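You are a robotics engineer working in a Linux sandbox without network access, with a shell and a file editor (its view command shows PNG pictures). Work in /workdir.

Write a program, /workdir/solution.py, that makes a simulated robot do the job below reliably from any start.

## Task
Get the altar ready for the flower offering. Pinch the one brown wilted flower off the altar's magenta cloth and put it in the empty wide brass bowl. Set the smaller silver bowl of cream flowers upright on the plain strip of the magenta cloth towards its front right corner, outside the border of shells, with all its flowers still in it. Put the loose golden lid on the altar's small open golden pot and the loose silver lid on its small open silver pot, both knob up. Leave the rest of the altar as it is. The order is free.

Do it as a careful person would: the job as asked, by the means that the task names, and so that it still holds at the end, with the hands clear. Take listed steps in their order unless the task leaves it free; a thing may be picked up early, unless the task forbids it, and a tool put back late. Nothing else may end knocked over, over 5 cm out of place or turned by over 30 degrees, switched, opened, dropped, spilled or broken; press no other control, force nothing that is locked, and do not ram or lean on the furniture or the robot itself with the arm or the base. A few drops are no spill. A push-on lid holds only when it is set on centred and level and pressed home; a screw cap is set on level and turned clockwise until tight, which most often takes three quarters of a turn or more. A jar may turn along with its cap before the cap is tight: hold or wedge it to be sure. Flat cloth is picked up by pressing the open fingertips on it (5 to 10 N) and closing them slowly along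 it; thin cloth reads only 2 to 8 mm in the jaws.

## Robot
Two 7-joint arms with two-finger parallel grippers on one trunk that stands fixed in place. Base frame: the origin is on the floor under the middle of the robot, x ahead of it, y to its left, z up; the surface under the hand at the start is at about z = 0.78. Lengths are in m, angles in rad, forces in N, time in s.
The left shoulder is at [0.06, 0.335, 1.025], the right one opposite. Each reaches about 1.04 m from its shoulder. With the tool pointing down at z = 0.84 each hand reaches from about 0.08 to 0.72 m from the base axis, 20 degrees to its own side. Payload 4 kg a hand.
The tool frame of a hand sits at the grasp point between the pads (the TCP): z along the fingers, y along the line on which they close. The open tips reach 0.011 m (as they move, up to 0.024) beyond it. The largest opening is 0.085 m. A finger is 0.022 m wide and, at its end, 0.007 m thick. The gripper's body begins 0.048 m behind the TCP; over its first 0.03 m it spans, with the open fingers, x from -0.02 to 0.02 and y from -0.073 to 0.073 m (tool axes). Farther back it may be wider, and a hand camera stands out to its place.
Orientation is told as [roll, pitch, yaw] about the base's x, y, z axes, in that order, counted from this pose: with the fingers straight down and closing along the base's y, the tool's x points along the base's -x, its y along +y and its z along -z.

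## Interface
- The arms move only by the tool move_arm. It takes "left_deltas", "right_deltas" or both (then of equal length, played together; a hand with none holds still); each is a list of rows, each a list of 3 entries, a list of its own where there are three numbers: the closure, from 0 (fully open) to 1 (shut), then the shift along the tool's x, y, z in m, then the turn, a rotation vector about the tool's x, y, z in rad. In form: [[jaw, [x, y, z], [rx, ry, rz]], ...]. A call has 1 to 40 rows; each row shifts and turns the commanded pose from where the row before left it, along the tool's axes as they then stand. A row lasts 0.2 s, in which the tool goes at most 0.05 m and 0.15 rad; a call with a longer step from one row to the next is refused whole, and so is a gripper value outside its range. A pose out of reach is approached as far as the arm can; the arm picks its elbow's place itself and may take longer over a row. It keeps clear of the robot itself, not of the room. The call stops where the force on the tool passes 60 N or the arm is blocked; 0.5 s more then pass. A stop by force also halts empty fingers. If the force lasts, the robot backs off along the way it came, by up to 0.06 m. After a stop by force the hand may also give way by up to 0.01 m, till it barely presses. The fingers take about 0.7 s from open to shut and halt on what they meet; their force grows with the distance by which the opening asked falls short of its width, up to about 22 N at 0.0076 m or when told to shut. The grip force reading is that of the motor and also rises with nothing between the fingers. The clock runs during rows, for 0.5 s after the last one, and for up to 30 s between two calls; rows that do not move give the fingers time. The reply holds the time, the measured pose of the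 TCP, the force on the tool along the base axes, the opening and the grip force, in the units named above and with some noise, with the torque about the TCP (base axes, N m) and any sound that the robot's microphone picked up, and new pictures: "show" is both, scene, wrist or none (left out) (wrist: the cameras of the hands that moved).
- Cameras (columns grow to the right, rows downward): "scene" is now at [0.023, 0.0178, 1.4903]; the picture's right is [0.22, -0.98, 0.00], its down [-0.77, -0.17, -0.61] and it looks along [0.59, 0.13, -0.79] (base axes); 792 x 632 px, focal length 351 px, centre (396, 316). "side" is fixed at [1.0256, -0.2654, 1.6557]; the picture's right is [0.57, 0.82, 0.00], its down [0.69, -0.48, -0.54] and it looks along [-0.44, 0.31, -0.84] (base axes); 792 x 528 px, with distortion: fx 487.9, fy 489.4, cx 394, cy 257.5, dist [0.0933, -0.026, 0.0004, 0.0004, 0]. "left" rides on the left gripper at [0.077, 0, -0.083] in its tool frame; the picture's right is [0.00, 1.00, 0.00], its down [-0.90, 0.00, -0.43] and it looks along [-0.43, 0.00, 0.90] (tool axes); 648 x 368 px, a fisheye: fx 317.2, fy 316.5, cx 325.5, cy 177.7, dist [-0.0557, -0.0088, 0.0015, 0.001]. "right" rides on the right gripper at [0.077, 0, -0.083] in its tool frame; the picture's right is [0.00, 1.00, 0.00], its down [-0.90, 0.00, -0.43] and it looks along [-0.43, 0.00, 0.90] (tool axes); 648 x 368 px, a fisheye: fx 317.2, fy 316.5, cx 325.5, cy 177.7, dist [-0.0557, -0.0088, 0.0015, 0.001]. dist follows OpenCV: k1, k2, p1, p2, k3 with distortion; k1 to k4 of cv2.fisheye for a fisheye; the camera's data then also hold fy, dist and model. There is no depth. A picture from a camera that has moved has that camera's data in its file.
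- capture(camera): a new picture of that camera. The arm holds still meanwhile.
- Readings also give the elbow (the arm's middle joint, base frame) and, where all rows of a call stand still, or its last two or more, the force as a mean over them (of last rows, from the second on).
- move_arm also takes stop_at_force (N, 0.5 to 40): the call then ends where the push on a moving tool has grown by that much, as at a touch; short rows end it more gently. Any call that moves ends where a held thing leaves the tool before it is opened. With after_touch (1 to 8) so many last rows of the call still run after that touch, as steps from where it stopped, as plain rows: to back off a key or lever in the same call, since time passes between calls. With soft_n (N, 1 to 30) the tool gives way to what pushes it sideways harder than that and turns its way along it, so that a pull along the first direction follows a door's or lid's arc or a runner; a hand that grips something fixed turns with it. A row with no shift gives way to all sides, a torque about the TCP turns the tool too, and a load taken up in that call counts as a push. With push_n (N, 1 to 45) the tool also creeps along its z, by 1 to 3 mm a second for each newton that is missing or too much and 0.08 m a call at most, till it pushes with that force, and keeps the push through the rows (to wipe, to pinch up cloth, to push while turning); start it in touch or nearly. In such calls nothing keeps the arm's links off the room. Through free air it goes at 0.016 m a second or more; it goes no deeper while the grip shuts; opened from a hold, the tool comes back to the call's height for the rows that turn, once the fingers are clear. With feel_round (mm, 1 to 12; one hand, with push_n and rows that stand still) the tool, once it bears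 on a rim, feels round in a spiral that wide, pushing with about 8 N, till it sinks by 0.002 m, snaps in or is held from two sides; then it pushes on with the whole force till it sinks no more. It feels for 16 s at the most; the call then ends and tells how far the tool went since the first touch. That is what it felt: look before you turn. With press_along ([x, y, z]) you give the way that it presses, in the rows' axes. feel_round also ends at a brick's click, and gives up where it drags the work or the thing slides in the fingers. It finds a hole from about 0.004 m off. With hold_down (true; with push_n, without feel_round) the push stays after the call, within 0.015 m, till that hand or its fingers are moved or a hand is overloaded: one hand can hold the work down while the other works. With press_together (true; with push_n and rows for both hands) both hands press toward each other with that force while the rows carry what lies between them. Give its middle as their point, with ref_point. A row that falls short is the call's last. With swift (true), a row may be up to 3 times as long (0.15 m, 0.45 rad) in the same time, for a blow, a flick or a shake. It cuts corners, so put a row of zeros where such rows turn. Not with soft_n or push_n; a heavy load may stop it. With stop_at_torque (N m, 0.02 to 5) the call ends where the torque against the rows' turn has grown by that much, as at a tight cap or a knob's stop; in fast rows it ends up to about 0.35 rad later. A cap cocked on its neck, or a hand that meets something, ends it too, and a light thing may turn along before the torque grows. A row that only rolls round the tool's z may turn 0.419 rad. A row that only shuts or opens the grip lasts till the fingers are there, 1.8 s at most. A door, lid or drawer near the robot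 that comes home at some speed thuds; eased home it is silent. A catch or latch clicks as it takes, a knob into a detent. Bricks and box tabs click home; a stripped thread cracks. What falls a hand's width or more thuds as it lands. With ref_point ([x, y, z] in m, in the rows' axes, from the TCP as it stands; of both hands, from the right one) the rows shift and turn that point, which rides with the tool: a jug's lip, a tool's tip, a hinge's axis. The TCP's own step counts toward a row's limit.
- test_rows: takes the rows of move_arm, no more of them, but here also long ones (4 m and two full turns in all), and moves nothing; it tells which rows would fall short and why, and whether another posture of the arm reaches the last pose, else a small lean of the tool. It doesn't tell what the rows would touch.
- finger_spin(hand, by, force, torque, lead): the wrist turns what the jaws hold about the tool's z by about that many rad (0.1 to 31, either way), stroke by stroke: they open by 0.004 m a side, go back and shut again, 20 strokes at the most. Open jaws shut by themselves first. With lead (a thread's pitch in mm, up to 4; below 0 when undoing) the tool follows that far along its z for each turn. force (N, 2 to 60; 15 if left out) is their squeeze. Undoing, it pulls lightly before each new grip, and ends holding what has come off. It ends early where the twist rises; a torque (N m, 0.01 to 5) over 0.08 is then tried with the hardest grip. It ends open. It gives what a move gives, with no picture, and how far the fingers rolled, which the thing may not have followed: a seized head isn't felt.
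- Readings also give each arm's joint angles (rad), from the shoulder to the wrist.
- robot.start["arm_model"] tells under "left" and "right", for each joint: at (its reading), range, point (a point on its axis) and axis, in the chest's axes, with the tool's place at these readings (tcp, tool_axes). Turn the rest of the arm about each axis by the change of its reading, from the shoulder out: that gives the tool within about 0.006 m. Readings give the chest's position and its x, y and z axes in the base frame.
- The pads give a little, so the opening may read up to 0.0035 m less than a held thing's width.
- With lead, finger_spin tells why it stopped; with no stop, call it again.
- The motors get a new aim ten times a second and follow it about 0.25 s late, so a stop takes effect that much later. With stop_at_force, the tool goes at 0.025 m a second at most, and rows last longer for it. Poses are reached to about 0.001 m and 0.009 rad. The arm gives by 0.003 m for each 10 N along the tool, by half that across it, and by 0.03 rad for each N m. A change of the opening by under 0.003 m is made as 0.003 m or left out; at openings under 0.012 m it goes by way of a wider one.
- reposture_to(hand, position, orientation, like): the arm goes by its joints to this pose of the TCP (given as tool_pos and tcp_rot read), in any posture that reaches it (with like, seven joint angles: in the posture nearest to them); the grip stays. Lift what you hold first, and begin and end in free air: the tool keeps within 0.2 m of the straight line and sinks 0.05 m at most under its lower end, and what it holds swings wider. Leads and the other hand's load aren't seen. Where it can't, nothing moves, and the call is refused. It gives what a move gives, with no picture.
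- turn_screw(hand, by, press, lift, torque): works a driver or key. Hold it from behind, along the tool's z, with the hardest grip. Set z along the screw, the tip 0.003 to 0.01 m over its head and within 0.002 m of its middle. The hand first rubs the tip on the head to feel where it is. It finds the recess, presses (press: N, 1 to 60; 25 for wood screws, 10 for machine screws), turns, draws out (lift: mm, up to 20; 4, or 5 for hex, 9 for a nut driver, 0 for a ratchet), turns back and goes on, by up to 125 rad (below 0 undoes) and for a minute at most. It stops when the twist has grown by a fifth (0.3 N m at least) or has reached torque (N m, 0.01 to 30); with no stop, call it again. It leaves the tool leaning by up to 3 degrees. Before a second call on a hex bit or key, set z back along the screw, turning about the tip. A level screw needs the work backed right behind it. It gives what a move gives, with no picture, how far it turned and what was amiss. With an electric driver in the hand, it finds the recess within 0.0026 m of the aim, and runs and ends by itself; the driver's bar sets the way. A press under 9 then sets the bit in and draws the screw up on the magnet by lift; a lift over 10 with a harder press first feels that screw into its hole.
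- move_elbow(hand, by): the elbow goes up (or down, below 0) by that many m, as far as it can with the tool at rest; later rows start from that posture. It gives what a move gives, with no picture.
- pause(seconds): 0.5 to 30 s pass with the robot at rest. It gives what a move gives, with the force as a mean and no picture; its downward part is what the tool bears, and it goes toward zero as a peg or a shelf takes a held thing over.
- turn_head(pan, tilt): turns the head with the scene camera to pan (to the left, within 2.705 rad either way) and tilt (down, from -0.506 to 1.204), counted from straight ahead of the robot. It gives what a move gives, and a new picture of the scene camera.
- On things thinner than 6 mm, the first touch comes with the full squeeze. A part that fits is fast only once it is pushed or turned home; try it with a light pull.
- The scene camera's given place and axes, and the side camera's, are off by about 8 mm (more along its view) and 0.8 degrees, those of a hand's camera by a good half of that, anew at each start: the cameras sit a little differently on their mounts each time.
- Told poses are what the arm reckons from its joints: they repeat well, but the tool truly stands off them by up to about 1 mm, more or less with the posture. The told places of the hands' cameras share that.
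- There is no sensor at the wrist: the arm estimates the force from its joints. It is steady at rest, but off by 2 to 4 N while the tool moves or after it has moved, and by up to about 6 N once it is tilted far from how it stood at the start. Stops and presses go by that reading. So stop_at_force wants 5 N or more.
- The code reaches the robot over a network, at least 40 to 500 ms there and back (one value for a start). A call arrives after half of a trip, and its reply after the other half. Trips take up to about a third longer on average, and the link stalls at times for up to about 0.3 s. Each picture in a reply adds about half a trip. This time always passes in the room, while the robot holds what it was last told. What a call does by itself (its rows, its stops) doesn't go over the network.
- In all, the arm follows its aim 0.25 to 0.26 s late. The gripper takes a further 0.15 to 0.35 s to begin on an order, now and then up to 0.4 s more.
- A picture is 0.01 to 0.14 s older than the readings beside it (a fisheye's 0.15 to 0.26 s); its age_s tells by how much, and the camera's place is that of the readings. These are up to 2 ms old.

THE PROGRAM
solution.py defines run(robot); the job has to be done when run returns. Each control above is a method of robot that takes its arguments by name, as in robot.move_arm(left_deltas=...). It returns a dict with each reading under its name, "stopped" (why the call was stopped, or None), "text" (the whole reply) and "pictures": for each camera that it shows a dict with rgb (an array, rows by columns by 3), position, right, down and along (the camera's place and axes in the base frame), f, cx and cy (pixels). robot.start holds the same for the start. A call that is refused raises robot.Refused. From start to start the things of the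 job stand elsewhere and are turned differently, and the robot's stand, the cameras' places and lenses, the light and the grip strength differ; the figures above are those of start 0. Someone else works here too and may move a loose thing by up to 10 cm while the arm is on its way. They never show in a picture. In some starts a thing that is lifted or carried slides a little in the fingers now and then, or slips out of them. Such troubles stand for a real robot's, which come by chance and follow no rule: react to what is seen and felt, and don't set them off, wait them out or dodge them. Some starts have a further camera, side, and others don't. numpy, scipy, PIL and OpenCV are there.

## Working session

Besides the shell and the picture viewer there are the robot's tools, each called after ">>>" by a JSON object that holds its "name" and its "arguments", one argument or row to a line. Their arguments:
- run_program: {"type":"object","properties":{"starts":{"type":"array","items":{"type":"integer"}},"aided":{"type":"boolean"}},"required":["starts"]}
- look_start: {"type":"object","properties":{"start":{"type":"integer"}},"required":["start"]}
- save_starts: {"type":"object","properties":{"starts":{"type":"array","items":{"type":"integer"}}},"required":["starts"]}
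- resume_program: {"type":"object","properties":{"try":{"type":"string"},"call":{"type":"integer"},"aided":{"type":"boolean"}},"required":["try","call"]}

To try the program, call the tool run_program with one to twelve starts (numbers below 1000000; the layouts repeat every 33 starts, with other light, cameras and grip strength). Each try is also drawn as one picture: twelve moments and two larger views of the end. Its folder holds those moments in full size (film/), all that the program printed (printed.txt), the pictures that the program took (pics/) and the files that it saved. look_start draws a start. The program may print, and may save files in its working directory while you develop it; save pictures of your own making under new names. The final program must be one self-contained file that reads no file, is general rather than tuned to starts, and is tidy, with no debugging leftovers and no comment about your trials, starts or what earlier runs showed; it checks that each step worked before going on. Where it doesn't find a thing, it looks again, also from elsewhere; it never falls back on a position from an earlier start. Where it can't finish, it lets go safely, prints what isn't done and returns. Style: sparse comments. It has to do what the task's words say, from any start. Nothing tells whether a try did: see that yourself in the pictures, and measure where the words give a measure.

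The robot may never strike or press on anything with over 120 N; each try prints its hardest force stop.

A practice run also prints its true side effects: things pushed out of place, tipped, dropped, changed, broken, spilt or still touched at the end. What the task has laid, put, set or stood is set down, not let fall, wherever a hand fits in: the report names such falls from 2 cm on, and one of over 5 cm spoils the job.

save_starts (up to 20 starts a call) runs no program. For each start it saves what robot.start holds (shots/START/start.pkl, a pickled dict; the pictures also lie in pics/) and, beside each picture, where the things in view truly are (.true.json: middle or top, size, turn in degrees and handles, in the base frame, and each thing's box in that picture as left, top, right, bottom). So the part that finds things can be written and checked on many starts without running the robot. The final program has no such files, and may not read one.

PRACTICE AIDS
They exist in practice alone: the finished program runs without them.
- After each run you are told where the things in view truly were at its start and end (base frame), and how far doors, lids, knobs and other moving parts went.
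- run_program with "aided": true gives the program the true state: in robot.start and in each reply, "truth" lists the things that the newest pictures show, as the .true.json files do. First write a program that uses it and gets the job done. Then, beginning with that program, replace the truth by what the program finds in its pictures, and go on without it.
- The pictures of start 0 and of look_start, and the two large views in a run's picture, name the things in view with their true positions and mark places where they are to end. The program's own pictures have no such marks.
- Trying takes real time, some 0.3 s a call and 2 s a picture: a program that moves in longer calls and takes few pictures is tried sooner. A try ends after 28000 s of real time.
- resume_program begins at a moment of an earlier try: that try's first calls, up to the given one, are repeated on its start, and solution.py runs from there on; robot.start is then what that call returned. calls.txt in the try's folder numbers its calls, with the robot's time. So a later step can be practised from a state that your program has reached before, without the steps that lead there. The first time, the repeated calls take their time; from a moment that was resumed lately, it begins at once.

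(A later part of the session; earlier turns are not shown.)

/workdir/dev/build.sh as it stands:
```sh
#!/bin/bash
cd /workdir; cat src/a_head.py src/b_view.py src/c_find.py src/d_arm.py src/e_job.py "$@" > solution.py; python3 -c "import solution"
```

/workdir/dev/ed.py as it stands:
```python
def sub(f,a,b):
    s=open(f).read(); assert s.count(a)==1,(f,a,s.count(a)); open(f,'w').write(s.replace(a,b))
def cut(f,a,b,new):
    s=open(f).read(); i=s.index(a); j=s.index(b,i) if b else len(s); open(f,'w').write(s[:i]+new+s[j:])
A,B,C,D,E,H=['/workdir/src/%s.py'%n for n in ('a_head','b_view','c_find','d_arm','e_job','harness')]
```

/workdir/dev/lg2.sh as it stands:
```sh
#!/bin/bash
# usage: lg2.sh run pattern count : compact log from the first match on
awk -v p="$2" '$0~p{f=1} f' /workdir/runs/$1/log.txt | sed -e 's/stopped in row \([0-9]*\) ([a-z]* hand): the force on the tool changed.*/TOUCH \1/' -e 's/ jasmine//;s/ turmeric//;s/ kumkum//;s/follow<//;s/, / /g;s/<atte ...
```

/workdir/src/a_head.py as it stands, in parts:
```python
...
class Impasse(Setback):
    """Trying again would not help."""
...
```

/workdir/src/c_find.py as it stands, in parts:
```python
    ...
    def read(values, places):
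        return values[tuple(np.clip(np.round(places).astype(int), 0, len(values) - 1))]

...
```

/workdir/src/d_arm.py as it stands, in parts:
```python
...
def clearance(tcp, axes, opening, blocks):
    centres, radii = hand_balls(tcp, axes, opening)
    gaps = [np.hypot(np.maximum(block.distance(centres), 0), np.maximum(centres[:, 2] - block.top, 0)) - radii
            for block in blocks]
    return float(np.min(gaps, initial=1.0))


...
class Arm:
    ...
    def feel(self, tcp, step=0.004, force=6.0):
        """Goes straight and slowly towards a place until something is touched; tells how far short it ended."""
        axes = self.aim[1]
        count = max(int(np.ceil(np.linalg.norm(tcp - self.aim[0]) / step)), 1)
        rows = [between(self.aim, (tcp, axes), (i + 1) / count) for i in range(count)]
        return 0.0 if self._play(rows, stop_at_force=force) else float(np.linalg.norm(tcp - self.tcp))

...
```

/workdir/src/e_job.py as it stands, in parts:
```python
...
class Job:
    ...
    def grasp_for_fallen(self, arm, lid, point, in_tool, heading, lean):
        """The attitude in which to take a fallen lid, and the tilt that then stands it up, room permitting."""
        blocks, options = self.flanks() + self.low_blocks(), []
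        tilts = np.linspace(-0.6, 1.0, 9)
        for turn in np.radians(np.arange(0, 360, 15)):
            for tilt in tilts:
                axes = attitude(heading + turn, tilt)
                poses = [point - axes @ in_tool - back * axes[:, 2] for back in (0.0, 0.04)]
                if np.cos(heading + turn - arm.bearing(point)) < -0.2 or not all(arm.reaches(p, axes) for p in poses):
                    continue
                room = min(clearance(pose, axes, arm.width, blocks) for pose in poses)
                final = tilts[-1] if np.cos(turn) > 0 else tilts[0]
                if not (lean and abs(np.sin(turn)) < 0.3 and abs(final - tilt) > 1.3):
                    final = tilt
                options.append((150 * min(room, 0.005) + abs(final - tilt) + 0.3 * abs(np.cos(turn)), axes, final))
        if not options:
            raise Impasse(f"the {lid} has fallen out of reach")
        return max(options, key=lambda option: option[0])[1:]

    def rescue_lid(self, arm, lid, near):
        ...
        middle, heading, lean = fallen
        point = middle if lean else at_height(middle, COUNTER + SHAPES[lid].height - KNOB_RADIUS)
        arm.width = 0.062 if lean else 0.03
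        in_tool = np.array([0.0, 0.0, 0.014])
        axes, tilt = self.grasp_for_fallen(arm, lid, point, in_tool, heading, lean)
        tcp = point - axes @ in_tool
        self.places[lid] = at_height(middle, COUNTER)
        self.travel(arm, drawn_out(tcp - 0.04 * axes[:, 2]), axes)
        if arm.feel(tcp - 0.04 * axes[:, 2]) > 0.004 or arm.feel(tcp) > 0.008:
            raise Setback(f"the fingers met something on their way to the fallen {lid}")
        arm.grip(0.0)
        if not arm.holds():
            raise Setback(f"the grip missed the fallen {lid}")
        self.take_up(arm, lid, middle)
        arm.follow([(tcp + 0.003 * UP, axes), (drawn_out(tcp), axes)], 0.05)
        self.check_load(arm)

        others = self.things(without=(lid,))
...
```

>>> {"name": "run_program", "arguments": {
  "starts": [36,40,34,41,42,43],
  "aided": true
}}

```text
start 36: the program ran to its end; ended at 654 s after 358 calls; force stops 0; side effects: kumkum pot lid was dropped, not set down; picture: runs/035_start36/film.png
truly, at the start (base frame, m): wilted jasmine flower middle [0.704, -0.302, 0.857], turned 154.0 degrees; brass offering bowl middle [0.496, -0.191, 0.802], turned -31.0 degrees; small flower bowl middle [0.62, -0.101, 0.797], turned -90.0 degrees; magenta cloth top [0.765, -0.312, 0.855], turned -92.0 degrees; golden turmeric pot lid middle [0.511, 0.111, 0.792], turned 107.0 degrees; golden turmeric pot middle [0.76, 0.116, 0.868], turned -46.0 degrees; silver kumkum pot lid middle [0.37, 0.162, 0.799], turned 82.0 degrees; silver kumkum pot middle [0.859, 0.117, 0.867], turned 55.0 degrees; white tube rack middle [0.517, -0.475, 0.9], turned -88.0 degrees; shallow white basket middle [0.517, -0.475, 0.953], turned -88.0 degrees; cowrie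 shell middle [0.696, -0.223, 0.86], turned 92.0 degrees; cream jasmine flower middle [0.602, -0.101, 0.808], turned -24.0 degrees; cowrie shell middle [0.698, -0.198, 0.859], turned 87.0 degrees; cream jasmine flower middle [0.614, -0.118, 0.808], turned 13.0 degrees; cowrie shell middle [0.699, -0.172, 0.86], turned -93.0 degrees; cream jasmine flower middle [0.605, -0.109, 0.802], turned -178.0 degrees
truly, at the end (base frame, m): wilted jasmine flower middle [0.704, -0.298, 0.857], turned 152.0 degrees; brass offering bowl middle [0.496, -0.191, 0.802], turned -31.0 degrees; small flower bowl middle [0.62, -0.101, 0.797], turned -90.0 degrees; magenta cloth top [0.765, -0.312, 0.855], turned -92.0 degrees; golden turmeric pot lid middle [0.759, 0.116, 0.89], turned -125.0 degrees; golden turmeric pot middle [0.76, 0.116, 0.868], turned -45.0 degrees; silver kumkum pot lid middle [0.666, 0.148, 0.792], turned 46.0 degrees; silver kumkum pot middle [0.859, 0.117, 0.867], turned 56.0 degrees; white tube rack middle [0.517, -0.475, 0.9], turned -88.0 degrees; shallow white basket middle [0.517, -0.475, 0.953], turned -88.0 degrees; long cotton wick middle [0.536, 0.512, 0.84], turned -150.0 degrees; tamarind paste dish middle [0.51, 0.39, 0.787], turned -90.0 degrees; brass oil lamp middle [0.55, 0.52, 0.815], turned -150.0 degrees
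(emulated drop) silver lid [0.666 0.131 0.918] 0.002
the silver lid slipped out of the fingers
the fingers met something on their way to the fallen silver lid
the fingers met something on their way to the fallen silver lid
the fingers met something on their way to the fallen silver lid
the fingers met something on their way to the fallen silver lid
the fingers met something on their way to the fallen silver lid
the fingers met something on their way to the fallen silver lid
the fingers met something on their way to the fallen silver lid
(emulated drop) golden lid [0.662 0.129 0.916] 0.003
the golden lid slipped out of the fingers
the golden lid slipped out of the fingers
Not done: the silver lid onto its pot
END golden off 1 z 0.89 tilt 0; silver off 195 z 0.792 tilt 114; flower off 234; bowl off 256 tilt 0

start 40: the program ran to its end; ended at 376 s after 206 calls; force stops 0; side effects: turmeric pot lid was dropped, not set down; picture: runs/035_start40/film.png
truly, at the start (base frame, m): wilted jasmine flower middle [0.702, -0.205, 0.858], turned -58.0 degrees; brass offering bowl middle [0.515, -0.085, 0.802], turned -90.0 degrees; small flower bowl middle [0.62, -0.001, 0.797], turned -90.0 degrees; magenta cloth top [0.765, -0.213, 0.855], turned -92.0 degrees; golden turmeric pot lid middle [0.377, 0.132, 0.792], turned 69.0 degrees; golden turmeric pot middle [0.711, 0.196, 0.868], turned 5.0 degrees; silver kumkum pot lid middle [0.332, 0.334, 0.799], turned 115.0 degrees; silver kumkum pot middle [0.803, 0.211, 0.867], turned -105.0 degrees; white tube rack middle [0.517, -0.375, 0.9], turned -88.0 degrees; shallow white basket middle [0.517, -0.375, 0.953], turned -88.0 degrees; cowrie shell middle [0.696, -0.123, 0.86], turned 92.0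 degrees; cowrie shell middle [0.698, -0.098, 0.859], turned 87.0 degrees; cream jasmine flower middle [0.614, -0.019, 0.808], turned 13.0 degrees; cream jasmine flower middle [0.602, -0.001, 0.808], turned -24.0 degrees; cowrie shell middle [0.699, -0.072, 0.86], turned -93.0 degrees; cowrie shell middle [0.706, -0.143, 0.86], turned -1.0 degrees
truly, at the end (base frame, m): wilted jasmine flower middle [0.702, -0.205, 0.858], turned -58.0 degrees; brass offering bowl middle [0.515, -0.085, 0.802], turned -90.0 degrees; small flower bowl middle [0.62, -0.001, 0.797], turned -90.0 degrees; magenta cloth top [0.765, -0.213, 0.855], turned -92.0 degrees; golden turmeric pot lid middle [0.711, 0.197, 0.89], turned 123.0 degrees; golden turmeric pot middle [0.711, 0.196, 0.868], turned 5.0 degrees; silver kumkum pot lid middle [0.803, 0.211, 0.896], turned 177.0 degrees; silver kumkum pot middle [0.803, 0.211, 0.867], turned -105.0 degrees; white tube rack middle [0.517, -0.375, 0.9], turned -88.0 degrees; shallow white basket middle [0.517, -0.375, 0.953], turned -88.0 degrees; tamarind paste dish middle [0.51, 0.49, 0.787], turned -90.0 degrees; long cotton wick middle [0.537, 0.612, 0.84], turned -150.0 degrees; soap paste dish middle [0.51, -0.578, 0.787], turned -90.0 degrees; brass oil lamp middle [0.55, 0.62, 0.815], turned -150.0 degrees; steel water pot middle [0.635, -0.432, 0.813], turned -90.0 degrees; steel water jug middle [0.55, -0.68, 0.843], turned -90.0 degrees
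(emulated drop) silver lid [0.649 0.227 0.935] 0.015
the silver lid slipped out of the fingers
(emulated drop) golden lid [0.655 0.205 0.935] 0.007
the golden lid slipped out of the fingers
(untwist) [ 0.3  0.4  0.3  1.8  2.9 -0.5 -3. ]
(untwist) [ 1.6  0.4  1.4  2.1  2.7 -0.5 -3.1]
The altar is ready.
END golden off 1 z 0.89 tilt 0; silver off 0 z 0.896 tilt 0; flower off 222; bowl off 257 tilt 0

start 34: the program ran to its end; ended at 346 s after 197 calls; force stops 0; side effects: none; picture: runs/035_start34/film.png
truly, at the start (base frame, m): wilted jasmine flower middle [0.72, -0.241, 0.857], turned -90.0 degrees; brass offering bowl middle [0.515, -0.135, 0.802], turned -90.0 degrees; small flower bowl middle [0.62, -0.051, 0.797], turned -90.0 degrees; magenta cloth top [0.765, -0.263, 0.855], turned -92.0 degrees; golden turmeric pot lid middle [0.347, 0.077, 0.792], turned -101.0 degrees; golden turmeric pot middle [0.742, 0.17, 0.868], turned 68.0 degrees; silver kumkum pot lid middle [0.482, 0.331, 0.799], turned 7.0 degrees; silver kumkum pot middle [0.848, 0.146, 0.867], turned -90.0 degrees; white tube rack middle [0.517, -0.425, 0.9], turned -88.0 degrees; shallow white basket middle [0.517, -0.425, 0.953], turned -88.0 degrees; teaspoon middle [0.495, 0.035, 0.787], turned -82.0 degrees; cowrie shell middle [0.708, 0.09, 0.86], turned 92.0 degrees; cowrie shell middle [0.706, 0.068, 0.859], turned 93.0 degrees; oiled cotton wick middle [0.682, 0.26, 0.824], turned -70.0 degrees; cowrie shell middle [0.707, 0.038, 0.86], turned -97.0 degrees; cowrie shell middle [0.728, 0.096, 0.859], turned 1.0 degrees
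truly, at the end (base frame, m): wilted jasmine flower middle [0.72, -0.241, 0.857], turned -90.0 degrees; brass offering bowl middle [0.515, -0.135, 0.802], turned -90.0 degrees; small flower bowl middle [0.62, -0.051, 0.797], turned -90.0 degrees; magenta cloth top [0.765, -0.263, 0.855], turned -92.0 degrees; golden turmeric pot lid middle [0.741, 0.17, 0.89], turned -77.0 degrees; golden turmeric pot middle [0.742, 0.17, 0.868], turned 68.0 degrees; silver kumkum pot lid middle [0.849, 0.146, 0.896], turned -39.0 degrees; silver kumkum pot middle [0.848, 0.146, 0.867], turned -90.0 degrees; white tube rack middle [0.517, -0.425, 0.9], turned -88.0 degrees; shallow white basket middle [0.517, -0.425, 0.953], turned -88.0 degrees; tamarind paste dish middle [0.51, 0.44, 0.787], turned -90.0 degrees; long cotton wick middle [0.537, 0.562, 0.84], turned -150.0 degrees; brass oil lamp middle [0.55, 0.57, 0.815], turned -150.0 degrees; soap paste dish middle [0.51, -0.628, 0.787], turned -90.0 degrees; steel water pot middle [0.635, -0.482, 0.813], turned -90.0 degrees
(emulated drop) silver lid [0.644 0.15  0.916] 0.016
the silver lid slipped out of the fingers
(emulated drop) golden lid [0.652 0.17  0.924] 0.009
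the golden lid slipped out of the fingers
The altar is ready.
END golden off 1 z 0.89 tilt 0; silver off 1 z 0.896 tilt 0; flower off 231; bowl off 257 tilt 0

start 41: the program ran to its end; ended at 456 s after 209 calls; force stops 0; side effects: none; picture: runs/035_start41/film.png
truly, at the start (base frame, m): wilted jasmine flower middle [0.708, -0.244, 0.857], turned -18.0 degrees; brass offering bowl middle [0.5, -0.12, 0.802], turned 179.0 degrees; small flower bowl middle [0.62, -0.051, 0.797], turned -90.0 degrees; magenta cloth top [0.765, -0.263, 0.855], turned -92.0 degrees; golden turmeric pot lid middle [0.427, 0.094, 0.792], turned -40.0 degrees; golden turmeric pot middle [0.724, 0.172, 0.868], turned 48.0 degrees; silver kumkum pot lid middle [0.438, 0.165, 0.799], turned 89.0 degrees; silver kumkum pot middle [0.848, 0.146, 0.867], turned -90.0 degrees; white tube rack middle [0.517, -0.425, 0.9], turned -88.0 degrees; shallow white basket middle [0.517, -0.425, 0.953], turned -88.0 degrees; cowrie shell middle [0.696, -0.173, 0.86], turned 92.0 degrees; cowrie shell middle [0.706, -0.193, 0.86], turned -1.0 degrees; cowrie shell middle [0.698, -0.148, 0.859], turned 87.0 degrees; teaspoon middle [0.495, 0.035, 0.787], turned -82.0 degrees; cowrie shell middle [0.699, -0.122, 0.86], turned -93.0 degrees; cowrie shell middle [0.731, -0.193, 0.859], turned 177.0 degrees
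truly, at the end (base frame, m): wilted jasmine flower middle [0.708, -0.244, 0.857], turned -18.0 degrees; brass offering bowl middle [0.5, -0.12, 0.802], turned 179.0 degrees; small flower bowl middle [0.62, -0.051, 0.797], turned -90.0 degrees; magenta cloth top [0.765, -0.263, 0.855], turned -92.0 degrees; golden turmeric pot lid middle [0.723, 0.172, 0.89], turned 56.0 degrees; golden turmeric pot middle [0.723, 0.172, 0.868], turned 46.0 degrees; silver kumkum pot lid middle [0.848, 0.146, 0.896], turned 75.0 degrees; silver kumkum pot middle [0.848, 0.146, 0.867], turned -90.0 degrees; white tube rack middle [0.517, -0.425, 0.9], turned -88.0 degrees; shallow white basket middle [0.517, -0.425, 0.953], turned -88.0 degrees; tamarind paste dish middle [0.51, 0.44, 0.787], turned -90.0 degrees; long cotton wick middle [0.537, 0.562, 0.84], turned -150.0 degrees; brass oil lamp middle [0.55, 0.57, 0.815], turned -150.0 degrees; soap paste dish middle [0.51, -0.628, 0.787], turned -90.0 degrees; steel water pot middle [0.635, -0.482, 0.813], turned -90.0 degrees
(emulated drop) silver lid [0.652 0.164 0.931] 0.01
the silver lid slipped out of the fingers
(untwist) [ 0.6  0.5  0.6  1.8  2.7 -0.5 -3. ]
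(emulated drop) golden lid [0.649 0.174 0.926] 0.015
the golden lid slipped out of the fingers
The altar is ready.
END golden off 0 z 0.89 tilt 0; silver off 0 z 0.896 tilt 0; flower off 242; bowl off 257 tilt 0

start 42: the program ran to its end; ended at 479 s after 289 calls; force stops 0; side effects: wick was pushed out of place; kumkum pot lid was dropped, not set down; picture: runs/035_start42/film.png
truly, at the start (base frame, m): wilted jasmine flower middle [0.717, -0.179, 0.857], turned -105.0 degrees; brass offering bowl middle [0.515, -0.085, 0.802], turned -90.0 degrees; small flower bowl middle [0.62, -0.001, 0.797], turned -90.0 degrees; magenta cloth top [0.765, -0.213, 0.855], turned -92.0 degrees; golden turmeric pot lid middle [0.38, 0.238, 0.792], turned -118.0 degrees; golden turmeric pot middle [0.744, 0.207, 0.868], turned 22.0 degrees; silver kumkum pot lid middle [0.499, 0.322, 0.799], turned -173.0 degrees; silver kumkum pot middle [0.842, 0.222, 0.867], turned 162.0 degrees; white tube rack middle [0.517, -0.375, 0.9], turned -88.0 degrees; shallow white basket middle [0.517, -0.375, 0.953], turned -88.0 degrees; soap paste dish middle [0.51, -0.578, 0.787], turned -90.0 degrees; steel water jug middle [0.55, -0.68, 0.843], turned -90.0 degrees; teaspoon middle [0.495, 0.085, 0.787], turned -82.0 degrees; steel water pot middle [0.635, -0.432, 0.813], turned -90.0 degrees; oiled cotton wick middle [0.682, 0.31, 0.824], turned -70.0 degrees; copper cup middle [0.54, -0.8, 0.818], turned -90.0 degrees
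truly, at the end (base frame, m): wilted jasmine flower middle [0.717, -0.179, 0.857], turned -105.0 degrees; brass offering bowl middle [0.515, -0.085, 0.802], turned -90.0 degrees; small flower bowl middle [0.62, -0.001, 0.797], turned -90.0 degrees; magenta cloth top [0.765, -0.213, 0.855], turned -92.0 degrees; golden turmeric pot lid middle [0.744, 0.206, 0.89], turned -123.0 degrees; golden turmeric pot middle [0.744, 0.206, 0.868], turned 23.0 degrees; silver kumkum pot lid middle [0.748, 0.318, 0.799], turned -114.0 degrees; silver kumkum pot middle [0.842, 0.222, 0.867], turned 162.0 degrees; white tube rack middle [0.517, -0.375, 0.9], turned -88.0 degrees; shallow white basket middle [0.517, -0.375, 0.953], turned -88.0 degrees; tamarind paste dish middle [0.51, 0.49, 0.787], turned -90.0 degrees; long cotton wick middle [0.537, 0.612, 0.84], turned -150.0 degrees; soap paste dish middle [0.51, -0.578, 0.787], turned -90.0 degrees; brass oil lamp middle [0.55, 0.62, 0.815], turned -150.0 degrees; steel water jug middle [0.55, -0.68, 0.843], turned -90.0 degrees; steel water pot middle [0.635, -0.432, 0.813], turned -90.0 degrees
(emulated drop) silver lid [0.732 0.248 0.943] 0.011
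the silver lid slipped out of the fingers
(untwist) [ 0.9  0.5  1.1  1.3  2.6 -0.8 -3. ]
the silver lid is not where it was
the silver lid is out of reach
the silver lid is nowhere to be seen
(emulated drop) golden lid [0.468 0.235 0.855] 0.012
the golden lid slipped out of the fingers
the grip missed the golden lid's knob
Not done: the silver lid onto its pot
END golden off 0 z 0.89 tilt 0; silver off 134 z 0.799 tilt 0; flower off 223; bowl off 257 tilt 0

start 43: the program ran to its end; ended at 380 s after 196 calls; force stops 0; side effects: none; picture: runs/035_start43/film.png
truly, at the start (base frame, m): wilted jasmine flower middle [0.725, -0.256, 0.857], turned -42.0 degrees; brass offering bowl middle [0.515, -0.135, 0.802], turned -90.0 degrees; small flower bowl middle [0.62, -0.051, 0.797], turned -90.0 degrees; magenta cloth top [0.765, -0.262, 0.855], turned -92.0 degrees; golden turmeric pot lid middle [0.362, 0.026, 0.792], turned 152.0 degrees; golden turmeric pot middle [0.748, 0.16, 0.868], turned 145.0 degrees; silver kumkum pot lid middle [0.402, 0.307, 0.799], turned 129.0 degrees; silver kumkum pot middle [0.816, 0.144, 0.867], turned 6.0 degrees; white tube rack middle [0.517, -0.425, 0.9], turned -88.0 degrees; shallow white basket middle [0.517, -0.425, 0.953], turned -88.0 degrees; teaspoon middle [0.495, 0.035, 0.787], turned -82.0 degrees; cowrie shell middle [0.708, 0.091, 0.86], turned 92.0 degrees; cowrie shell middle [0.706, 0.068, 0.859], turned 93.0 degrees; soap paste dish middle [0.51, -0.628, 0.787], turned -90.0 degrees; cowrie shell middle [0.707, 0.038, 0.86], turned -97.0 degrees; oiled cotton wick middle [0.682, 0.26, 0.824], turned -70.0 degrees
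truly, at the end (base frame, m): wilted jasmine flower middle [0.725, -0.256, 0.857], turned -42.0 degrees; brass offering bowl middle [0.515, -0.135, 0.802], turned -90.0 degrees; small flower bowl middle [0.62, -0.051, 0.797], turned -90.0 degrees; magenta cloth top [0.765, -0.262, 0.855], turned -92.0 degrees; golden turmeric pot lid middle [0.746, 0.162, 0.89], turned 99.0 degrees; golden turmeric pot middle [0.748, 0.161, 0.868], turned 144.0 degrees; silver kumkum pot lid middle [0.817, 0.144, 0.896], turned 141.0 degrees; silver kumkum pot middle [0.816, 0.144, 0.867], turned 6.0 degrees; white tube rack middle [0.517, -0.425, 0.9], turned -88.0 degrees; shallow white basket middle [0.517, -0.425, 0.953], turned -88.0 degrees; tamarind paste dish middle [0.51, 0.44, 0.787], turned -90.0 degrees; long cotton wick middle [0.536, 0.562, 0.84], turned -150.0 degrees; brass oil lamp middle [0.55, 0.57, 0.815], turned -150.0 degrees; soap paste dish middle [0.51, -0.628, 0.787], turned -90.0 degrees; steel water pot middle [0.636, -0.482, 0.813], turned -90.0 degrees
(emulated drop) silver lid [0.642 0.195 0.917] 0.017
the silver lid slipped out of the fingers
(emulated drop) golden lid [0.639 0.152 0.918] 0.02
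the golden lid slipped out of the fingers
The altar is ready.
END golden off 2 z 0.89 tilt 0; silver off 1 z 0.896 tilt 0; flower off 242; bowl off 256 tilt 0
```

```bash
cd /workdir && cp dev/sol_031.py solution.py; dev/lg2.sh 035_start36 "F silver" 26; echo; dev/lg2.sh 035_start40 "drop. golden" 70 | sed 's/ F \[[^]]*\]//' | grep -v "view_from"
```

```text
     F silver lid 5 (array([0.6877 0.1333 0.7991]) array([6.12 2.  ])) ([0.698 0.13 0.799] 0 [0.78 0.819])
90 174.5 travel<rescue_lid l 11 [0.5672 0.144 0.8662] w 0.062 g 0.0 F [-1.9 0.8 -1.4] q [-0.2 0.8 -0.9 1.6 0.6 0.9 0.5] 
91 179.7 feel<rescue_lid<search l 30 [0.6422 0.1432 0.8558] w 0.0616 g 0.0 F [-3.5 2.3 -1.5] q [-0.2 1.0 -0.8 1.3 0.6 1.0 0.6] TOUCH 22
      T wilted flower [0.704 -0.301 0.857] 0 [0.855 0.86]
      T silver pot [0.859 0.117 0.867] 0 [0.855 0.88]
PRINT the fingers met something on their way to the fallen silver lid
93 182.8 grip<let_go l 3 [0.6413 0.1433 0.8554] w 0.0772 g 0.1 F [-4.1 2.5 -1.5] q [-0.2 1.0 -0.8 1.3 0.6 1.0 0.6] 
      T wilted flower [0.704 -0.301 0.857] 1 [0.855 0.86]
94 184.7 move<shift l 5 [0.6407 0.148 0.9158] w 0.0768 g 0.1 F [-0.5 1.6 -0.7] q [-0.2 0.9 -0.8 1.2 0.5 1.2 0.6] 
      T wilted flower [0.704 -0.301 0.857] 0 [0.855 0.86]
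95 188.0 travel<view_from l 11 [0.6544 0.1332 0.9626] w 0.085 g 0.1 F [-1.0 1.1 -1.8] q [0.2 0.6 -0.4 1.5 0.6 0.8 -0.8] 
98 192.3 travel<view_from l 4 [0.6051 0.1838 0.9616] w 0.085 g 0.1 F [-1.6 1.4 -1.1] q [0.1 0.4 -0.4 1.7 0.5 0.6 -0.7] 
101 196.7 travel<view_from l 6 [0.704 0.1034 0.9608] w 0.085 g 0.1 F [-1.5 2.1 -0.1] q [0.2 0.7 -0.4 1.3 0.6 0.9 -0.8] 
     S silver lid 0.63 [ 0.7325 -0.0744  0.855 ] err [  34.5 -204.4]
104 201.1 travel<view_from l 4 [0.6894 0.1334 0.9283] w 0.085 g 0.1 F [-0.2 1.8 -0.8] q [0.1 0.8 -0.4 1.2 0.5 1.0 -0.6] 
107 204.9 travel<view_from l 5 [0.6284 0.0443 0.9241] w 0.085 g 0.0 F [-2.2 1.9 -1.7] q [0.4 0.7 -0.3 1.4 0.6 0.8 -0.9] 
110 208.9 travel<view_from l 5 [0.5494 0.0737 0.9072] w 0.085 g 0.1 F [-1.9 2.3 0.5] q [1.0 0.5 0.5 2.0 1.0 0.2 -1.7] 
113 212.7 travel<view_from l 5 [0.557 0.184 0.9073] w 0.085 g 0.1 F [-2.0 1.9 -1.5] q [0.9 0.4 0.6 2.2 1.2 -0.0 -1.6] 
     F silver lid 4 (array([0.6877 0.1258 0.7991]) array([0.36 2.  ])) ([0.698 0.13 0.799] 0 [0.78 0.819])
116 221.8 travel<rescue_lid l 11 [0.5667 0.1262 0.8674] w 0.0624 g 0.1 F [-0.5 1.7 0.2] q [-0.0 0.9 -0.8 1.4 0.6 1.2 0.1] 
117 227.1 feel<rescue_lid<search l 31 [0.6442 0.1248 0.8582] w 0.0624 g 0.0 F [-0.2 0.5 -0.8] q [0.0 1.0 -0.8 1.0 0.7 1.3 0.2] TOUCH 22
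PRINT the fingers met something on their way to the fallen silver lid
119 230.3 grip<let_go l 3 [0.6431 0.1247 0.857] w 0.0776 g 0.1 F [-4.1 1.9 -0.3] q [0.0 1.0 -0.8 1.0 0.7 1.3 0.2] 
      T wilted flower [0.704 -0.301 0.857] 1 [0.855 0.86]
120 232.1 move<shift l 5 [0.6447 0.125 0.9183] w 0.0772 g 0.1 F [-2.1 1.7 -0.5] q [0.0 1.0 -0.8 0.9 0.6 1.4 0.3] 
      T wilted flower [0.704 -0.301 0.857] 0 [0.855 0.86]

PRINT (emulated drop) golden lid [0.655 0.205 0.935] 0.007
96 177.3 grip<travel l 3 [0.6553 0.205 0.9351] w 0.0 g 22.5 q [0.0 0.6 -0.3 1.4 0.3 0.8 -0.2] 
PRINT the golden lid slipped out of the fingers
101 183.6 grip<let_go l 3 [0.6553 0.205 0.9351] w 0.0147 g 0.0 q [0.0 0.6 -0.3 1.4 0.3 0.8 -0.2] 
102 185.3 move<shift l 5 [0.6464 0.2072 0.9937] w 0.0147 g 0.1 q [0.0 0.5 -0.3 1.4 0.2 1.0 -0.2] 
     F golden lid 5 (array([0.6461 0.1663 0.7968]) array([1.05 2.27])) ([0.65 0.172 0.791] 130 [0.759 0.823])
PRINT (untwist) [ 0.3  0.4  0.3  1.8  2.9 -0.5 -3. ]
128 222.0 move<untwist l 5 [0.6037 0.2752 1.0253] w 0.0624 g 0.0 q [0.6 0.4 0.7 1.6 2.8 -0.8 -3.0] 
129 224.3 move<untwist l 8 [0.4681 0.0863 1.0252] w 0.0624 g 0.1 q [1.7 0.6 1.6 1.8 2.5 -1.0 -3.1] 
130 233.9 untwist<untwist<travel l 0 [0.468 0.0879 1.1244] w 0.0624 g 0.1 q [0.5 0.3 -0.1 1.2 0.1 1.5 -0.6] 
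132 237.9 travel<rescue_lid l 10 [0.5674 0.1589 0.8562] w 0.0624 g 0.1 q [0.9 0.6 0.5 2.0 0.7 0.2 -1.5] 
133 241.2 feel<rescue_lid<search l 13 [0.6165 0.1588 0.8406] w 0.0624 g 0.0 q [0.8 0.7 0.4 1.9 0.7 0.2 -1.4] 
134 243.8 feel<rescue_lid<search l 10 [0.6385 0.1647 0.8079] w 0.0624 g 0.1 q [0.8 0.8 0.4 1.8 0.7 0.2 -1.4] 
135 246.1 grip<rescue_lid<search l 3 [0.6394 0.1636 0.8133] w 0.0172 g 30.4 q [0.8 0.8 0.4 1.8 0.7 0.2 -1.4] 
      T golden pot lid [0.655 0.172 0.795] 117 [0.766 0.825]
136 248.8 rescue_lid<search l 10 [0.5678 0.1658 0.8227] w 0.0155 g 29.4 q [1.0 0.7 0.6 2.0 0.7 0.1 -1.5] 
      T golden pot lid [0.585 0.174 0.804] 110 [0.775 0.833]
137 251.0 travel<rescue_lid l 7 [0.4908 0.1806 0.8332] w 0.0155 g 28.8 q [1.0 0.6 0.9 2.4 1.0 -0.6 -1.0] 
      T golden pot lid [0.509 0.178 0.814] 110 [0.785 0.843]
138 252.3 move<set_down l 3 [0.4912 0.1805 0.8333] w 0.0155 g 28.2 q [1.0 0.6 0.9 2.4 1.0 -0.6 -1.0] 
      T golden pot lid [0.51 0.178 0.814] 110 [0.785 0.843]
139 254.0 feel<set_down<rescue_lid l 5 [0.4915 0.181 0.8167] w 0.0155 g 28.2 q [1.0 0.7 0.9 2.4 0.9 -0.7 -1.0] 
      T golden pot lid [0.51 0.179 0.797] 110 [0.768 0.827]
140 255.5 feel<set_down<rescue_lid l 17 [0.4913 0.1812 0.8166] w 0.0155 g 29.1 q [1.0 0.7 0.9 2.4 0.9 -0.7 -1.0] TOUCH 4
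144 261.1 grip<release<rescue_lid l 3 [0.491 0.1813 0.8165] w 0.0699 g 0.1 q [1.0 0.7 0.9 2.4 0.9 -0.7 -1.0] 
      T golden pot lid [0.51 0.18 0.791] 130 [0.762 0.819]
145 262.8 move<shift l 5 [0.4907 0.1807 0.8668] w 0.0699 g 0.1 q [1.0 0.5 0.9 2.4 1.1 -0.5 -1.1] 
PRINT (untwist) [ 1.6  0.4  1.4  2.1  2.7 -0.5 -3.1]
150 271.1 move<untwist l 4 [0.4645 0.1801 1.0262] w 0.0848 g 0.0 q [1.8 0.4 1.7 2.0 2.6 -0.8 -3.0] 
151 272.8 move<untwist l 5 [0.4682 0.0874 1.0249] w 0.0848 g 0.1 q [1.7 0.8 1.8 1.8 2.3 -1.1 -2.9] 
152 285.0 untwist<untwist<travel l 0 [0.4676 0.088 1.1247] w 0.0848 g 0.0 q [0.5 0.3 -0.0 1.2 0.1 1.5 -0.6] 
     F golden lid 3 (array([0.5064 0.1746 0.7968]) array([0.95 2.27])) ([0.51 0.18 0.791] 130 [0.762 0.819])
169 309.7 travel<rescue_lid l 11 [0.5291 0.1937 0.8559] w 0.0619 g 0.0 q [0.0 0.9 -0.0 1.2 -0.4 1.5 -0.6] 
170 311.2 feel<rescue_lid<search l 4 [0.5296 0.1937 0.8411] w 0.0619 g 0.0 q [0.0 1.0 -0.0 1.2 -0.4 1.5 -0.6] 
171 313.9 feel<rescue_lid<search l 10 [0.5121 0.1788 0.8085] w 0.0619 g 0.0 q [0.0 1.0 -0.1 1.3 -0.4 1.3 -0.6] 
172 315.8 grip<rescue_lid<search l 3 [0.512 0.1791 0.8084] w 0.0433 g 30.3 q [0.0 1.0 -0.1 1.3 -0.4 1.3 -0.6] 
173 317.3 rescue_lid<search l 4 [0.5117 0.1791 0.8238] w 0.0433 g 31.2 q [0.0 0.9 -0.1 1.3 -0.4 1.4 -0.6] 
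      T golden pot lid [0.509 0.18 0.806] 130 [0.778 0.835]
174 321.9 travel<rescue_lid l 19 [0.4929 0.1876 0.8291] w 0.0433 g 30.4 q [-1.0 1.2 -1.0 2.3 0.3 -0.2 1.2] 
      T golden pot lid [0.503 0.173 0.828] 41 [0.798 0.858]
175 323.2 move<set_down l 3 [0.4926 0.1876 0.8289] w 0.0433 g 30.1 q [-1.0 1.2 -1.0 2.3 0.3 -0.2 1.2] 
      T golden pot lid [0.503 0.173 0.828] 42 [0.798 0.858]
176 324.9 feel<set_down<rescue_lid l 5 [0.4927 0.1878 0.8119] w 0.0433 g 30.5 q [-1.0 1.3 -1.0 2.3 0.3 -0.2 1.3] 
      T golden pot lid [0.503 0.174 0.811] 42 [0.781 0.841]
177 328.6 feel<set_down<rescue_lid l 17 [0.4916 0.1873 0.8016] w 0.0433 g 30.9 q [-1.0 1.3 -1.0 2.3 0.3 -0.2 1.3] TOUCH 15
      T golden pot lid [0.502 0.174 0.801] 39 [0.772 0.83]
181 334.1 grip<release<rescue_lid l 3 [0.4917 0.1874 0.8017] w 0.0703 g 0.1 q [-1.0 1.3 -1.0 2.3 0.3 -0.2 1.3] 
      T golden pot lid [0.493 0.177 0.792] 0 [0.78 0.804]
182 335.8 move<shift l 5 [0.4922 0.1871 0.8526] w 0.0703 g 0.0 q [-1.0 1.2 -1.1 2.3 0.3 -0.1 1.2] 
     S golden lid 0.81 [0.4936 0.176  0.78  ] err [ 0.6 -1. ]
186 343.9 travel<close_in l 5 [0.4743 0.183 0.8621] w 0.0504 g 0.0 q [0.7 0.4 0.5 2.1 -0.6 0.4 0.6] 
     S golden lid 0.91 [0.4934 0.176  0.78  ] err [ 0.4 -1. ]
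189 346.7 move<cover l 3 [0.4888 0.1782 0.8636] w 0.0244 g 0.2 q [0.7 0.4 0.5 2.1 -0.6 0.4 0.6] 
```

```bash
cd /workdir && ls runs/035_start40 | grep -v '^v'; for s in 34 41 43 40 36 42; do echo "== $s"; grep -E "T (golden turmeric|silver kumkum) pot lid|PRINT|     F |release" runs/035_start$s/log.txt | sed -e 's/ turmeric pot//;s/ kumkum pot//;s/, / /g;s/ w .*//' | awk '/emulated/{print prev2; print prev; print; n=3; next} /release/{print prev; print; n=1; next} /     F /{print; next} n>0{print; n--} {prev2=prev; prev=$0}' | cut -c1-120 | head -24; done
```

```text
calls.txt
film
film.png
log.txt
pics
printed.txt
solution.py
== 34
      T silver lid [0.652 0.147 0.885] 1 [0.865 0.904]
      T silver lid [0.695 0.133 0.792] 115 [0.76 0.823]
PRINT (emulated drop) silver lid [0.644 0.15  0.916] 0.016
PRINT the silver lid slipped out of the fingers
     F silver lid 5 (array([0.6822 0.1364 0.7991]) array([5.97 2.  ])) ([0.695 0.133 0.792] 115 [0.76 0.823])
      T silver lid [0.695 0.132 0.792] 115 [0.76 0.823]
      T silver lid [0.589 0.134 0.807] 114 [0.775 0.838]
      T silver lid [0.501 0.116 0.792] 115 [0.76 0.823]
103 187.0 grip<release<rescue_lid l 3 [0.491 0.1367 0.8091]
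     F silver lid 3 (array([0.4962 0.1294 0.7991]) array([5.07 2.  ])) ([0.501 0.116 0.792] 115 [0.76 0.823])
      T silver lid [0.501 0.116 0.807] 115 [0.775 0.838]
      T silver lid [0.5 0.121 0.809] 23 [0.781 0.837]
135 239.4 grip<release<rescue_lid l 3 [0.4922 0.1381 0.8016]
      T silver lid [0.498 0.134 0.799] 0 [0.78 0.819]
      T silver lid [0.849 0.146 0.897] 0 [0.877 0.916]
154 275.9 grip<release<cover l 3 [0.8424 0.1475 0.9276]
      T silver lid [0.849 0.146 0.896] 0 [0.877 0.916]
      T golden lid [0.657 0.169 0.896] 1 [0.884 0.909]
      T golden lid [0.621 0.163 0.792] 0 [0.78 0.804]
PRINT (emulated drop) golden lid [0.652 0.17  0.924] 0.009
PRINT the golden lid slipped out of the fingers
      T golden lid [0.693 0.181 0.906] 0 [0.894 0.919]
      T golden lid [0.693 0.181 0.907] 0 [0.894 0.919]
      T golden lid [0.741 0.171 0.889] 0 [0.877 0.901]
== 41
      T silver lid [0.661 0.161 0.9] 1 [0.88 0.92]
      T silver lid [0.673 0.16 0.799] 0 [0.78 0.819]
PRINT (emulated drop) silver lid [0.652 0.164 0.931] 0.01
PRINT the silver lid slipped out of the fingers
     F silver lid 5 (array([0.6723 0.1615 0.784 ]) array([-0.1  0. ])) ([0.673 0.16 0.799] 0 [0.78 0.819])
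PRINT (untwist) [ 0.6  0.5  0.6  1.8  2.7 -0.5 -3. ]
      T silver lid [0.674 0.162 0.8] 0 [0.78 0.819]
      T silver lid [0.501 0.237 0.8] 0 [0.78 0.819]
107 242.8 grip<release<rescue_lid l 3 [0.495 0.2387 0.8283]
      T silver lid [0.501 0.237 0.799] 0 [0.78 0.819]
      T silver lid [0.848 0.146 0.897] 0 [0.877 0.917]
126 281.5 grip<release<cover l 3 [0.8389 0.1482 0.928]
      T silver lid [0.848 0.146 0.896] 0 [0.876 0.916]
      T golden lid [0.638 0.204 0.791] 131 [0.76 0.822]
      T silver lid [0.848 0.146 0.896] 0 [0.877 0.916]
PRINT (emulated drop) golden lid [0.649 0.174 0.926] 0.015
      T golden lid [0.637 0.206 0.791] 130 [0.762 0.819]
PRINT the golden lid slipped out of the fingers
     F golden lid 5 (array([0.639  0.2108 0.7968]) array([4.03 2.27])) ([0.637 0.206 0.791] 130 [0.762 0.819])
      T golden lid [0.636 0.206 0.791] 130 [0.762 0.819]
      T golden lid [0.494 0.129 0.801] 38 [0.775 0.827]
184 405.0 grip<release<rescue_lid l 3 [0.5057 0.1232 0.8072]
      T golden lid [0.497 0.128 0.792] 0 [0.78 0.804]
      T golden lid [0.723 0.172 0.89] 1 [0.877 0.902]
== 43
      T silver lid [0.648 0.191 0.886] 0 [0.866 0.905]
      T silver lid [0.649 0.192 0.8] 2 [0.779 0.821]
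PRINT (emulated drop) silver lid [0.642 0.195 0.917] 0.017
PRINT the silver lid slipped out of the fingers
      T silver lid [0.768 0.157 0.915] 2 [0.894 0.935]
      T silver lid [0.768 0.157 0.916] 2 [0.895 0.936]
      T silver lid [0.816 0.144 0.897] 2 [0.877 0.918]
83 169.6 grip<release<cover l 3 [0.8099 0.1466 0.9281]
      T silver lid [0.817 0.144 0.896] 0 [0.876 0.916]
      T golden lid [0.64 0.14 0.791] 130 [0.762 0.82]
      T silver lid [0.817 0.144 0.896] 0 [0.877 0.916]
PRINT (emulated drop) golden lid [0.639 0.152 0.918] 0.02
      T golden lid [0.639 0.14 0.791] 130 [0.762 0.819]
PRINT the golden lid slipped out of the fingers
     F golden lid 5 (array([0.6363 0.1354 0.7968]) array([0.84 2.27])) ([0.639 0.14 0.791] 130 [0.762 0.819])
      T golden lid [0.64 0.138 0.793] 123 [0.76 0.826]
      T golden lid [0.499 0.129 0.797] 114 [0.763 0.83]
139 272.1 grip<release<rescue_lid l 3 [0.492 0.1285 0.8215]
      T golden lid [0.498 0.129 0.791] 130 [0.759 0.823]
     F golden lid 3 (array([0.4957 0.1238 0.7968]) array([0.95 2.27])) ([0.498 0.129 0.791] 130 [0.759 0.823])
      T golden lid [0.499 0.122 0.801] 41 [0.774 0.829]
171 331.7 grip<release<rescue_lid l 3 [0.4909 0.1367 0.8029]
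      T golden lid [0.492 0.125 0.792] 0 [0.78 0.804]
      T golden lid [0.747 0.161 0.889] 0 [0.877 0.902]
== 40
      T silver lid [0.655 0.224 0.903] 0 [0.884 0.923]
      T silver lid [0.653 0.223 0.8] 1 [0.78 0.82]
PRINT (emulated drop) silver lid [0.649 0.227 0.935] 0.015
PRINT the silver lid slipped out of the fingers
      T silver lid [0.653 0.222 0.8] 1 [0.78 0.82]
      T silver lid [0.753 0.219 0.914] 1 [0.894 0.934]
      T silver lid [0.803 0.211 0.898] 1 [0.878 0.917]
83 153.3 grip<release<cover l 3 [0.7963 0.2111 0.9271]
      T silver lid [0.803 0.211 0.896] 0 [0.876 0.916]
      T golden lid [0.65 0.172 0.791] 130 [0.759 0.823]
      T silver lid [0.803 0.211 0.896] 0 [0.877 0.916]
PRINT (emulated drop) golden lid [0.655 0.205 0.935] 0.007
PRINT the golden lid slipped out of the fingers
     F golden lid 5 (array([0.6461 0.1663 0.7968]) array([1.05 2.27])) ([0.65 0.172 0.791] 130 [0.759 0.823])
PRINT (untwist) [ 0.3  0.4  0.3  1.8  2.9 -0.5 -3. ]
      T golden lid [0.655 0.172 0.795] 117 [0.766 0.825]
      T golden lid [0.51 0.179 0.797] 110 [0.768 0.827]
144 261.1 grip<release<rescue_lid l 3 [0.491 0.1813 0.8165]
      T golden lid [0.51 0.18 0.791] 130 [0.762 0.819]
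     F golden lid 3 (array([0.5064 0.1746 0.7968]) array([0.95 2.27])) ([0.51 0.18 0.791] 130 [0.762 0.819])
      T golden lid [0.502 0.174 0.801] 39 [0.772 0.83]
181 334.1 grip<release<rescue_lid l 3 [0.4917 0.1874 0.8017]
      T golden lid [0.493 0.177 0.792] 0 [0.78 0.804]
      T golden lid [0.71 0.197 0.89] 0 [0.877 0.902]
== 36
      T silver lid [0.671 0.127 0.881] 0 [0.861 0.9]
      T silver lid [0.698 0.13 0.799] 0 [0.78 0.819]
PRINT (emulated drop) silver lid [0.666 0.131 0.918] 0.002
PRINT the silver lid slipped out of the fingers
     F silver lid 5 (array([0.6877 0.1333 0.7991]) array([6.12 2.  ])) ([0.698 0.13 0.799] 0 [0.78 0.819])
PRINT the fingers met something on their way to the fallen silver lid
     F silver lid 4 (array([0.6877 0.1258 0.7991]) array([0.36 2.  ])) ([0.698 0.13 0.799] 0 [0.78 0.819])
PRINT the fingers met something on their way to the fallen silver lid
     F silver lid 5 (array([0.6872 0.1298 0.7991]) array([0.05 2.  ])) ([0.698 0.13 0.799] 0 [0.78 0.819])
     F silver lid 4 (array([0.6882 0.1248 0.7991]) array([0.41 2.  ])) ([0.698 0.13 0.799] 0 [0.78 0.819])
     F silver lid 5 (array([0.6882 0.1248 0.7991]) array([0.37 2.  ])) ([0.698 0.13 0.799] 0 [0.78 0.819])
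     F silver lid 5 (array([0.6882 0.1333 0.7991]) array([6.07 2.  ])) ([0.698 0.13 0.799] 0 [0.78 0.819])
     F silver lid 4 (array([0.6867 0.1298 0.7991]) array([-0.15  2.  ])) ([0.698 0.13 0.799] 0 [0.78 0.819])
      T golden lid [0.601 0.12 0.792] 0 [0.78 0.804]
      T silver lid [0.699 0.13 0.799] 0 [0.78 0.819]
PRINT (emulated drop) golden lid [0.662 0.129 0.916] 0.003
PRINT the golden lid slipped out of the fingers
      T golden lid [0.576 0.122 0.791] 130 [0.759 0.823]
      T silver lid [0.666 0.148 0.792] 114 [0.757 0.827]
     F golden lid 5 (array([0.5777 0.1438 0.7968]) array([5.39 2.27])) ([0.578 0.138 0.791] 130 [0.762 0.819])
      T golden lid [0.501 0.071 0.803] 51 [0.778 0.829]
333 606.0 grip<release<rescue_lid l 3 [0.4916 0.0861 0.8076]
      T golden lid [0.491 0.083 0.792] 0 [0.78 0.804]
      T golden lid [0.76 0.116 0.89] 1 [0.877 0.902]
== 42
      T silver lid [0.74 0.247 0.911] 0 [0.891 0.93]
      T silver lid [0.748 0.318 0.799] 0 [0.78 0.819]
PRINT (emulated drop) silver lid [0.732 0.248 0.943] 0.011
PRINT the silver lid slipped out of the fingers
     F silver lid 4 None ([0.748 0.318 0.799] 0 [0.78 0.819])
PRINT (untwist) [ 0.9  0.5  1.1  1.3  2.6 -0.8 -3. ]
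PRINT the silver lid is not where it was
     F silver lid 3 None ([0.748 0.318 0.799] 0 [0.78 0.819])
     F silver lid 4 None ([0.748 0.318 0.799] 0 [0.78 0.819])
PRINT the silver lid is nowhere to be seen
      T golden lid [0.42 0.232 0.792] 0 [0.78 0.804]
PRINT (emulated drop) golden lid [0.468 0.235 0.855] 0.012
PRINT the golden lid slipped out of the fingers
      T golden lid [0.481 0.273 0.792] 0 [0.78 0.804]
PRINT the grip missed the golden lid's knob
      T golden lid [0.743 0.207 0.89] 1 [0.877 0.902]
283 468.9 grip<release<cover l 3 [0.7371 0.2076 0.9181]
      T golden lid [0.744 0.206 0.89] 0 [0.877 0.902]
```

```bash
cd /workdir && dev/lg2.sh 035_start40 "^189 " 40 | sed 's/ q \[[^]]*\]//'; dev/lg2.sh 035_start40 "^91 " 12 | sed 's/ q \[[^]]*\]//'
```

```text
189 346.7 move<cover l 3 [0.4888 0.1782 0.8636] w 0.0244 g 0.2 F [-0.1 -2.1 1.5] 
190 349.6 feel<cover l 11 [0.489 0.178 0.8206] w 0.0244 g 0.0 F [0.3 -3.1 1.6] 
191 351.3 grip<cover l 3 [0.4888 0.1783 0.8201] w 0.008 g 30.7 F [1.3 -2.1 1.7] 
192 354.9 travel<close_in l 14 [0.6583 0.2072 0.9346] w 0.008 g 30.9 F [-0.1 -1.7 1.9] 
      T golden pot lid [0.663 0.207 0.906] 0 [0.894 0.919]
      T golden pot lid [0.663 0.207 0.908] 0 [0.895 0.92]
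     S golden pot 0.92 [0.7107 0.1953 0.855 ] err [-0.3 -0.7]
     H golden lid [-7.1  0.  39.8] [-7.6  0.4 39.6]
195 358.2 travel<cover l 5 [0.7069 0.196 0.9331] w 0.008 g 31.0 F [-0.6 -2.4 0.0] 
      T golden pot lid [0.711 0.195 0.905] 0 [0.893 0.917]
197 360.6 move<set_down l 3 [0.707 0.1971 0.9328] w 0.008 g 30.5 F [1.4 -2.1 0.3] 
      T golden pot lid [0.711 0.196 0.905] 0 [0.893 0.917]
198 361.7 feel<set_down<cover l 2 [0.706 0.1969 0.9251] w 0.008 g 30.6 F [0.3 -1.1 2.2] 
      T golden pot lid [0.71 0.196 0.897] 0 [0.885 0.909]
199 364.2 feel<set_down<cover l 9 [0.7054 0.1978 0.9176] w 0.008 g 30.8 F [1.1 -2.4 0.6] 
      T golden pot lid [0.71 0.197 0.89] 0 [0.877 0.902]
200 366.1 grip<release<cover l 3 [0.706 0.1972 0.9176] w 0.0565 g 0.0 F [2.0 -3.4 1.1] 
      T golden pot lid [0.711 0.197 0.89] 0 [0.877 0.902]
201 367.3 move<shift l 3 [0.7022 0.1976 0.9286] w 0.0565 g 0.0 F [1.1 -2.3 -0.1] 
     S golden lid 0.54 [0.7103 0.1958 0.877 ] err [-0.7 -1.2]
204 370.4 move<shift l 4 [0.6962 0.199 0.9686] w 0.0565 g 0.1 F [1.8 -1.2 -0.3] 
205 373.1 travel<park l 10 [0.4675 0.0884 1.1255] w 0.0565 g 0.1 F [-0.6 -2.5 0.1] 
206 376.2 move<park l 12 [0.3299 0.4359 1.1251] w 0.0565 g 0.1 F [0.9 -1.5 -1.1] 
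PRINT The altar is ready.
CPU 26.444879895 mounts [  0.5  -5.3  -4.7  -5.  -11.3   6.3] [ 0.1 -2.4 -1.4  0.3 -5.4  1.7]
PRINT END golden off 1 z 0.89 tilt 0; silver off 0 z 0.896 tilt 0; flower off 222; bowl off 257 tilt 0
91 164.0 move<cover l 3 [0.3718 0.1343 0.8642] w 0.0235 g 0.0 F [-2.5 -0.7 0.3] 
92 167.1 feel<cover l 12 [0.3715 0.1338 0.819] w 0.0235 g 0.2 F [2.1 -2.3 1.7] 
93 168.9 grip<cover l 3 [0.3716 0.1337 0.8192] w 0.0076 g 31.0 F [2.1 -2.4 1.9] 
      T golden pot lid [0.376 0.131 0.792] 0 [0.78 0.804]
94 173.5 travel<close_in l 19 [0.6554 0.2049 0.9344] w 0.0076 g 30.8 F [-1.1 -0.6 0.2] 
      T golden pot lid [0.661 0.204 0.907] 0 [0.895 0.919]
95 175.2 grip<travel l 3 [0.6553 0.205 0.9351] w 0.0252 g 0.1 F [-0.5 -1.4 0.2] 
      T golden pot lid [0.65 0.172 0.791] 130 [0.759 0.823]
      T silver pot lid [0.803 0.211 0.896] 0 [0.877 0.916]
      T silver pot [0.803 0.211 0.867] 0 [0.855 0.88]
PRINT (emulated drop) golden lid [0.655 0.205 0.935] 0.007
96 177.3 grip<travel l 3 [0.6553 0.205 0.9351] w 0.0 g 22.5 F [-0.5 -1.3 0.2] 
```

```bash
cd /workdir && python3 - <<'E'
exec(open('dev/ed.py').read())
sub(E,'''for back in (0.0, 0.04)]''','''for back in (0.0, 0.02, 0.04)]''')
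sub(E,'''                room = min(clearance(pose, axes, arm.width, blocks) for pose in poses)
                final''','''                room = sum(min(clearance(pose, axes, arm.width, blocks), 0.005) for pose in poses)
                final''')
sub(E,'''options.append((150 * min(room, 0.005) + abs''','''options.append((150 * room + abs''')
sub(E,'''        if arm.feel(tcp - 0.04 * axes[:, 2]) > 0.004 or arm.feel(tcp) > 0.008:
''','''        if arm.feel(tcp - 0.04 * axes[:, 2]) > 0.004:
            raise Impasse(f"the way to the fallen {lid} is barred")
        if arm.feel(tcp) > 0.008:
''')
E
dev/build.sh src/harness.py src/droplid.py; awk 'length>120' src/[a-e]_*.py
```

```text
(no output)
```

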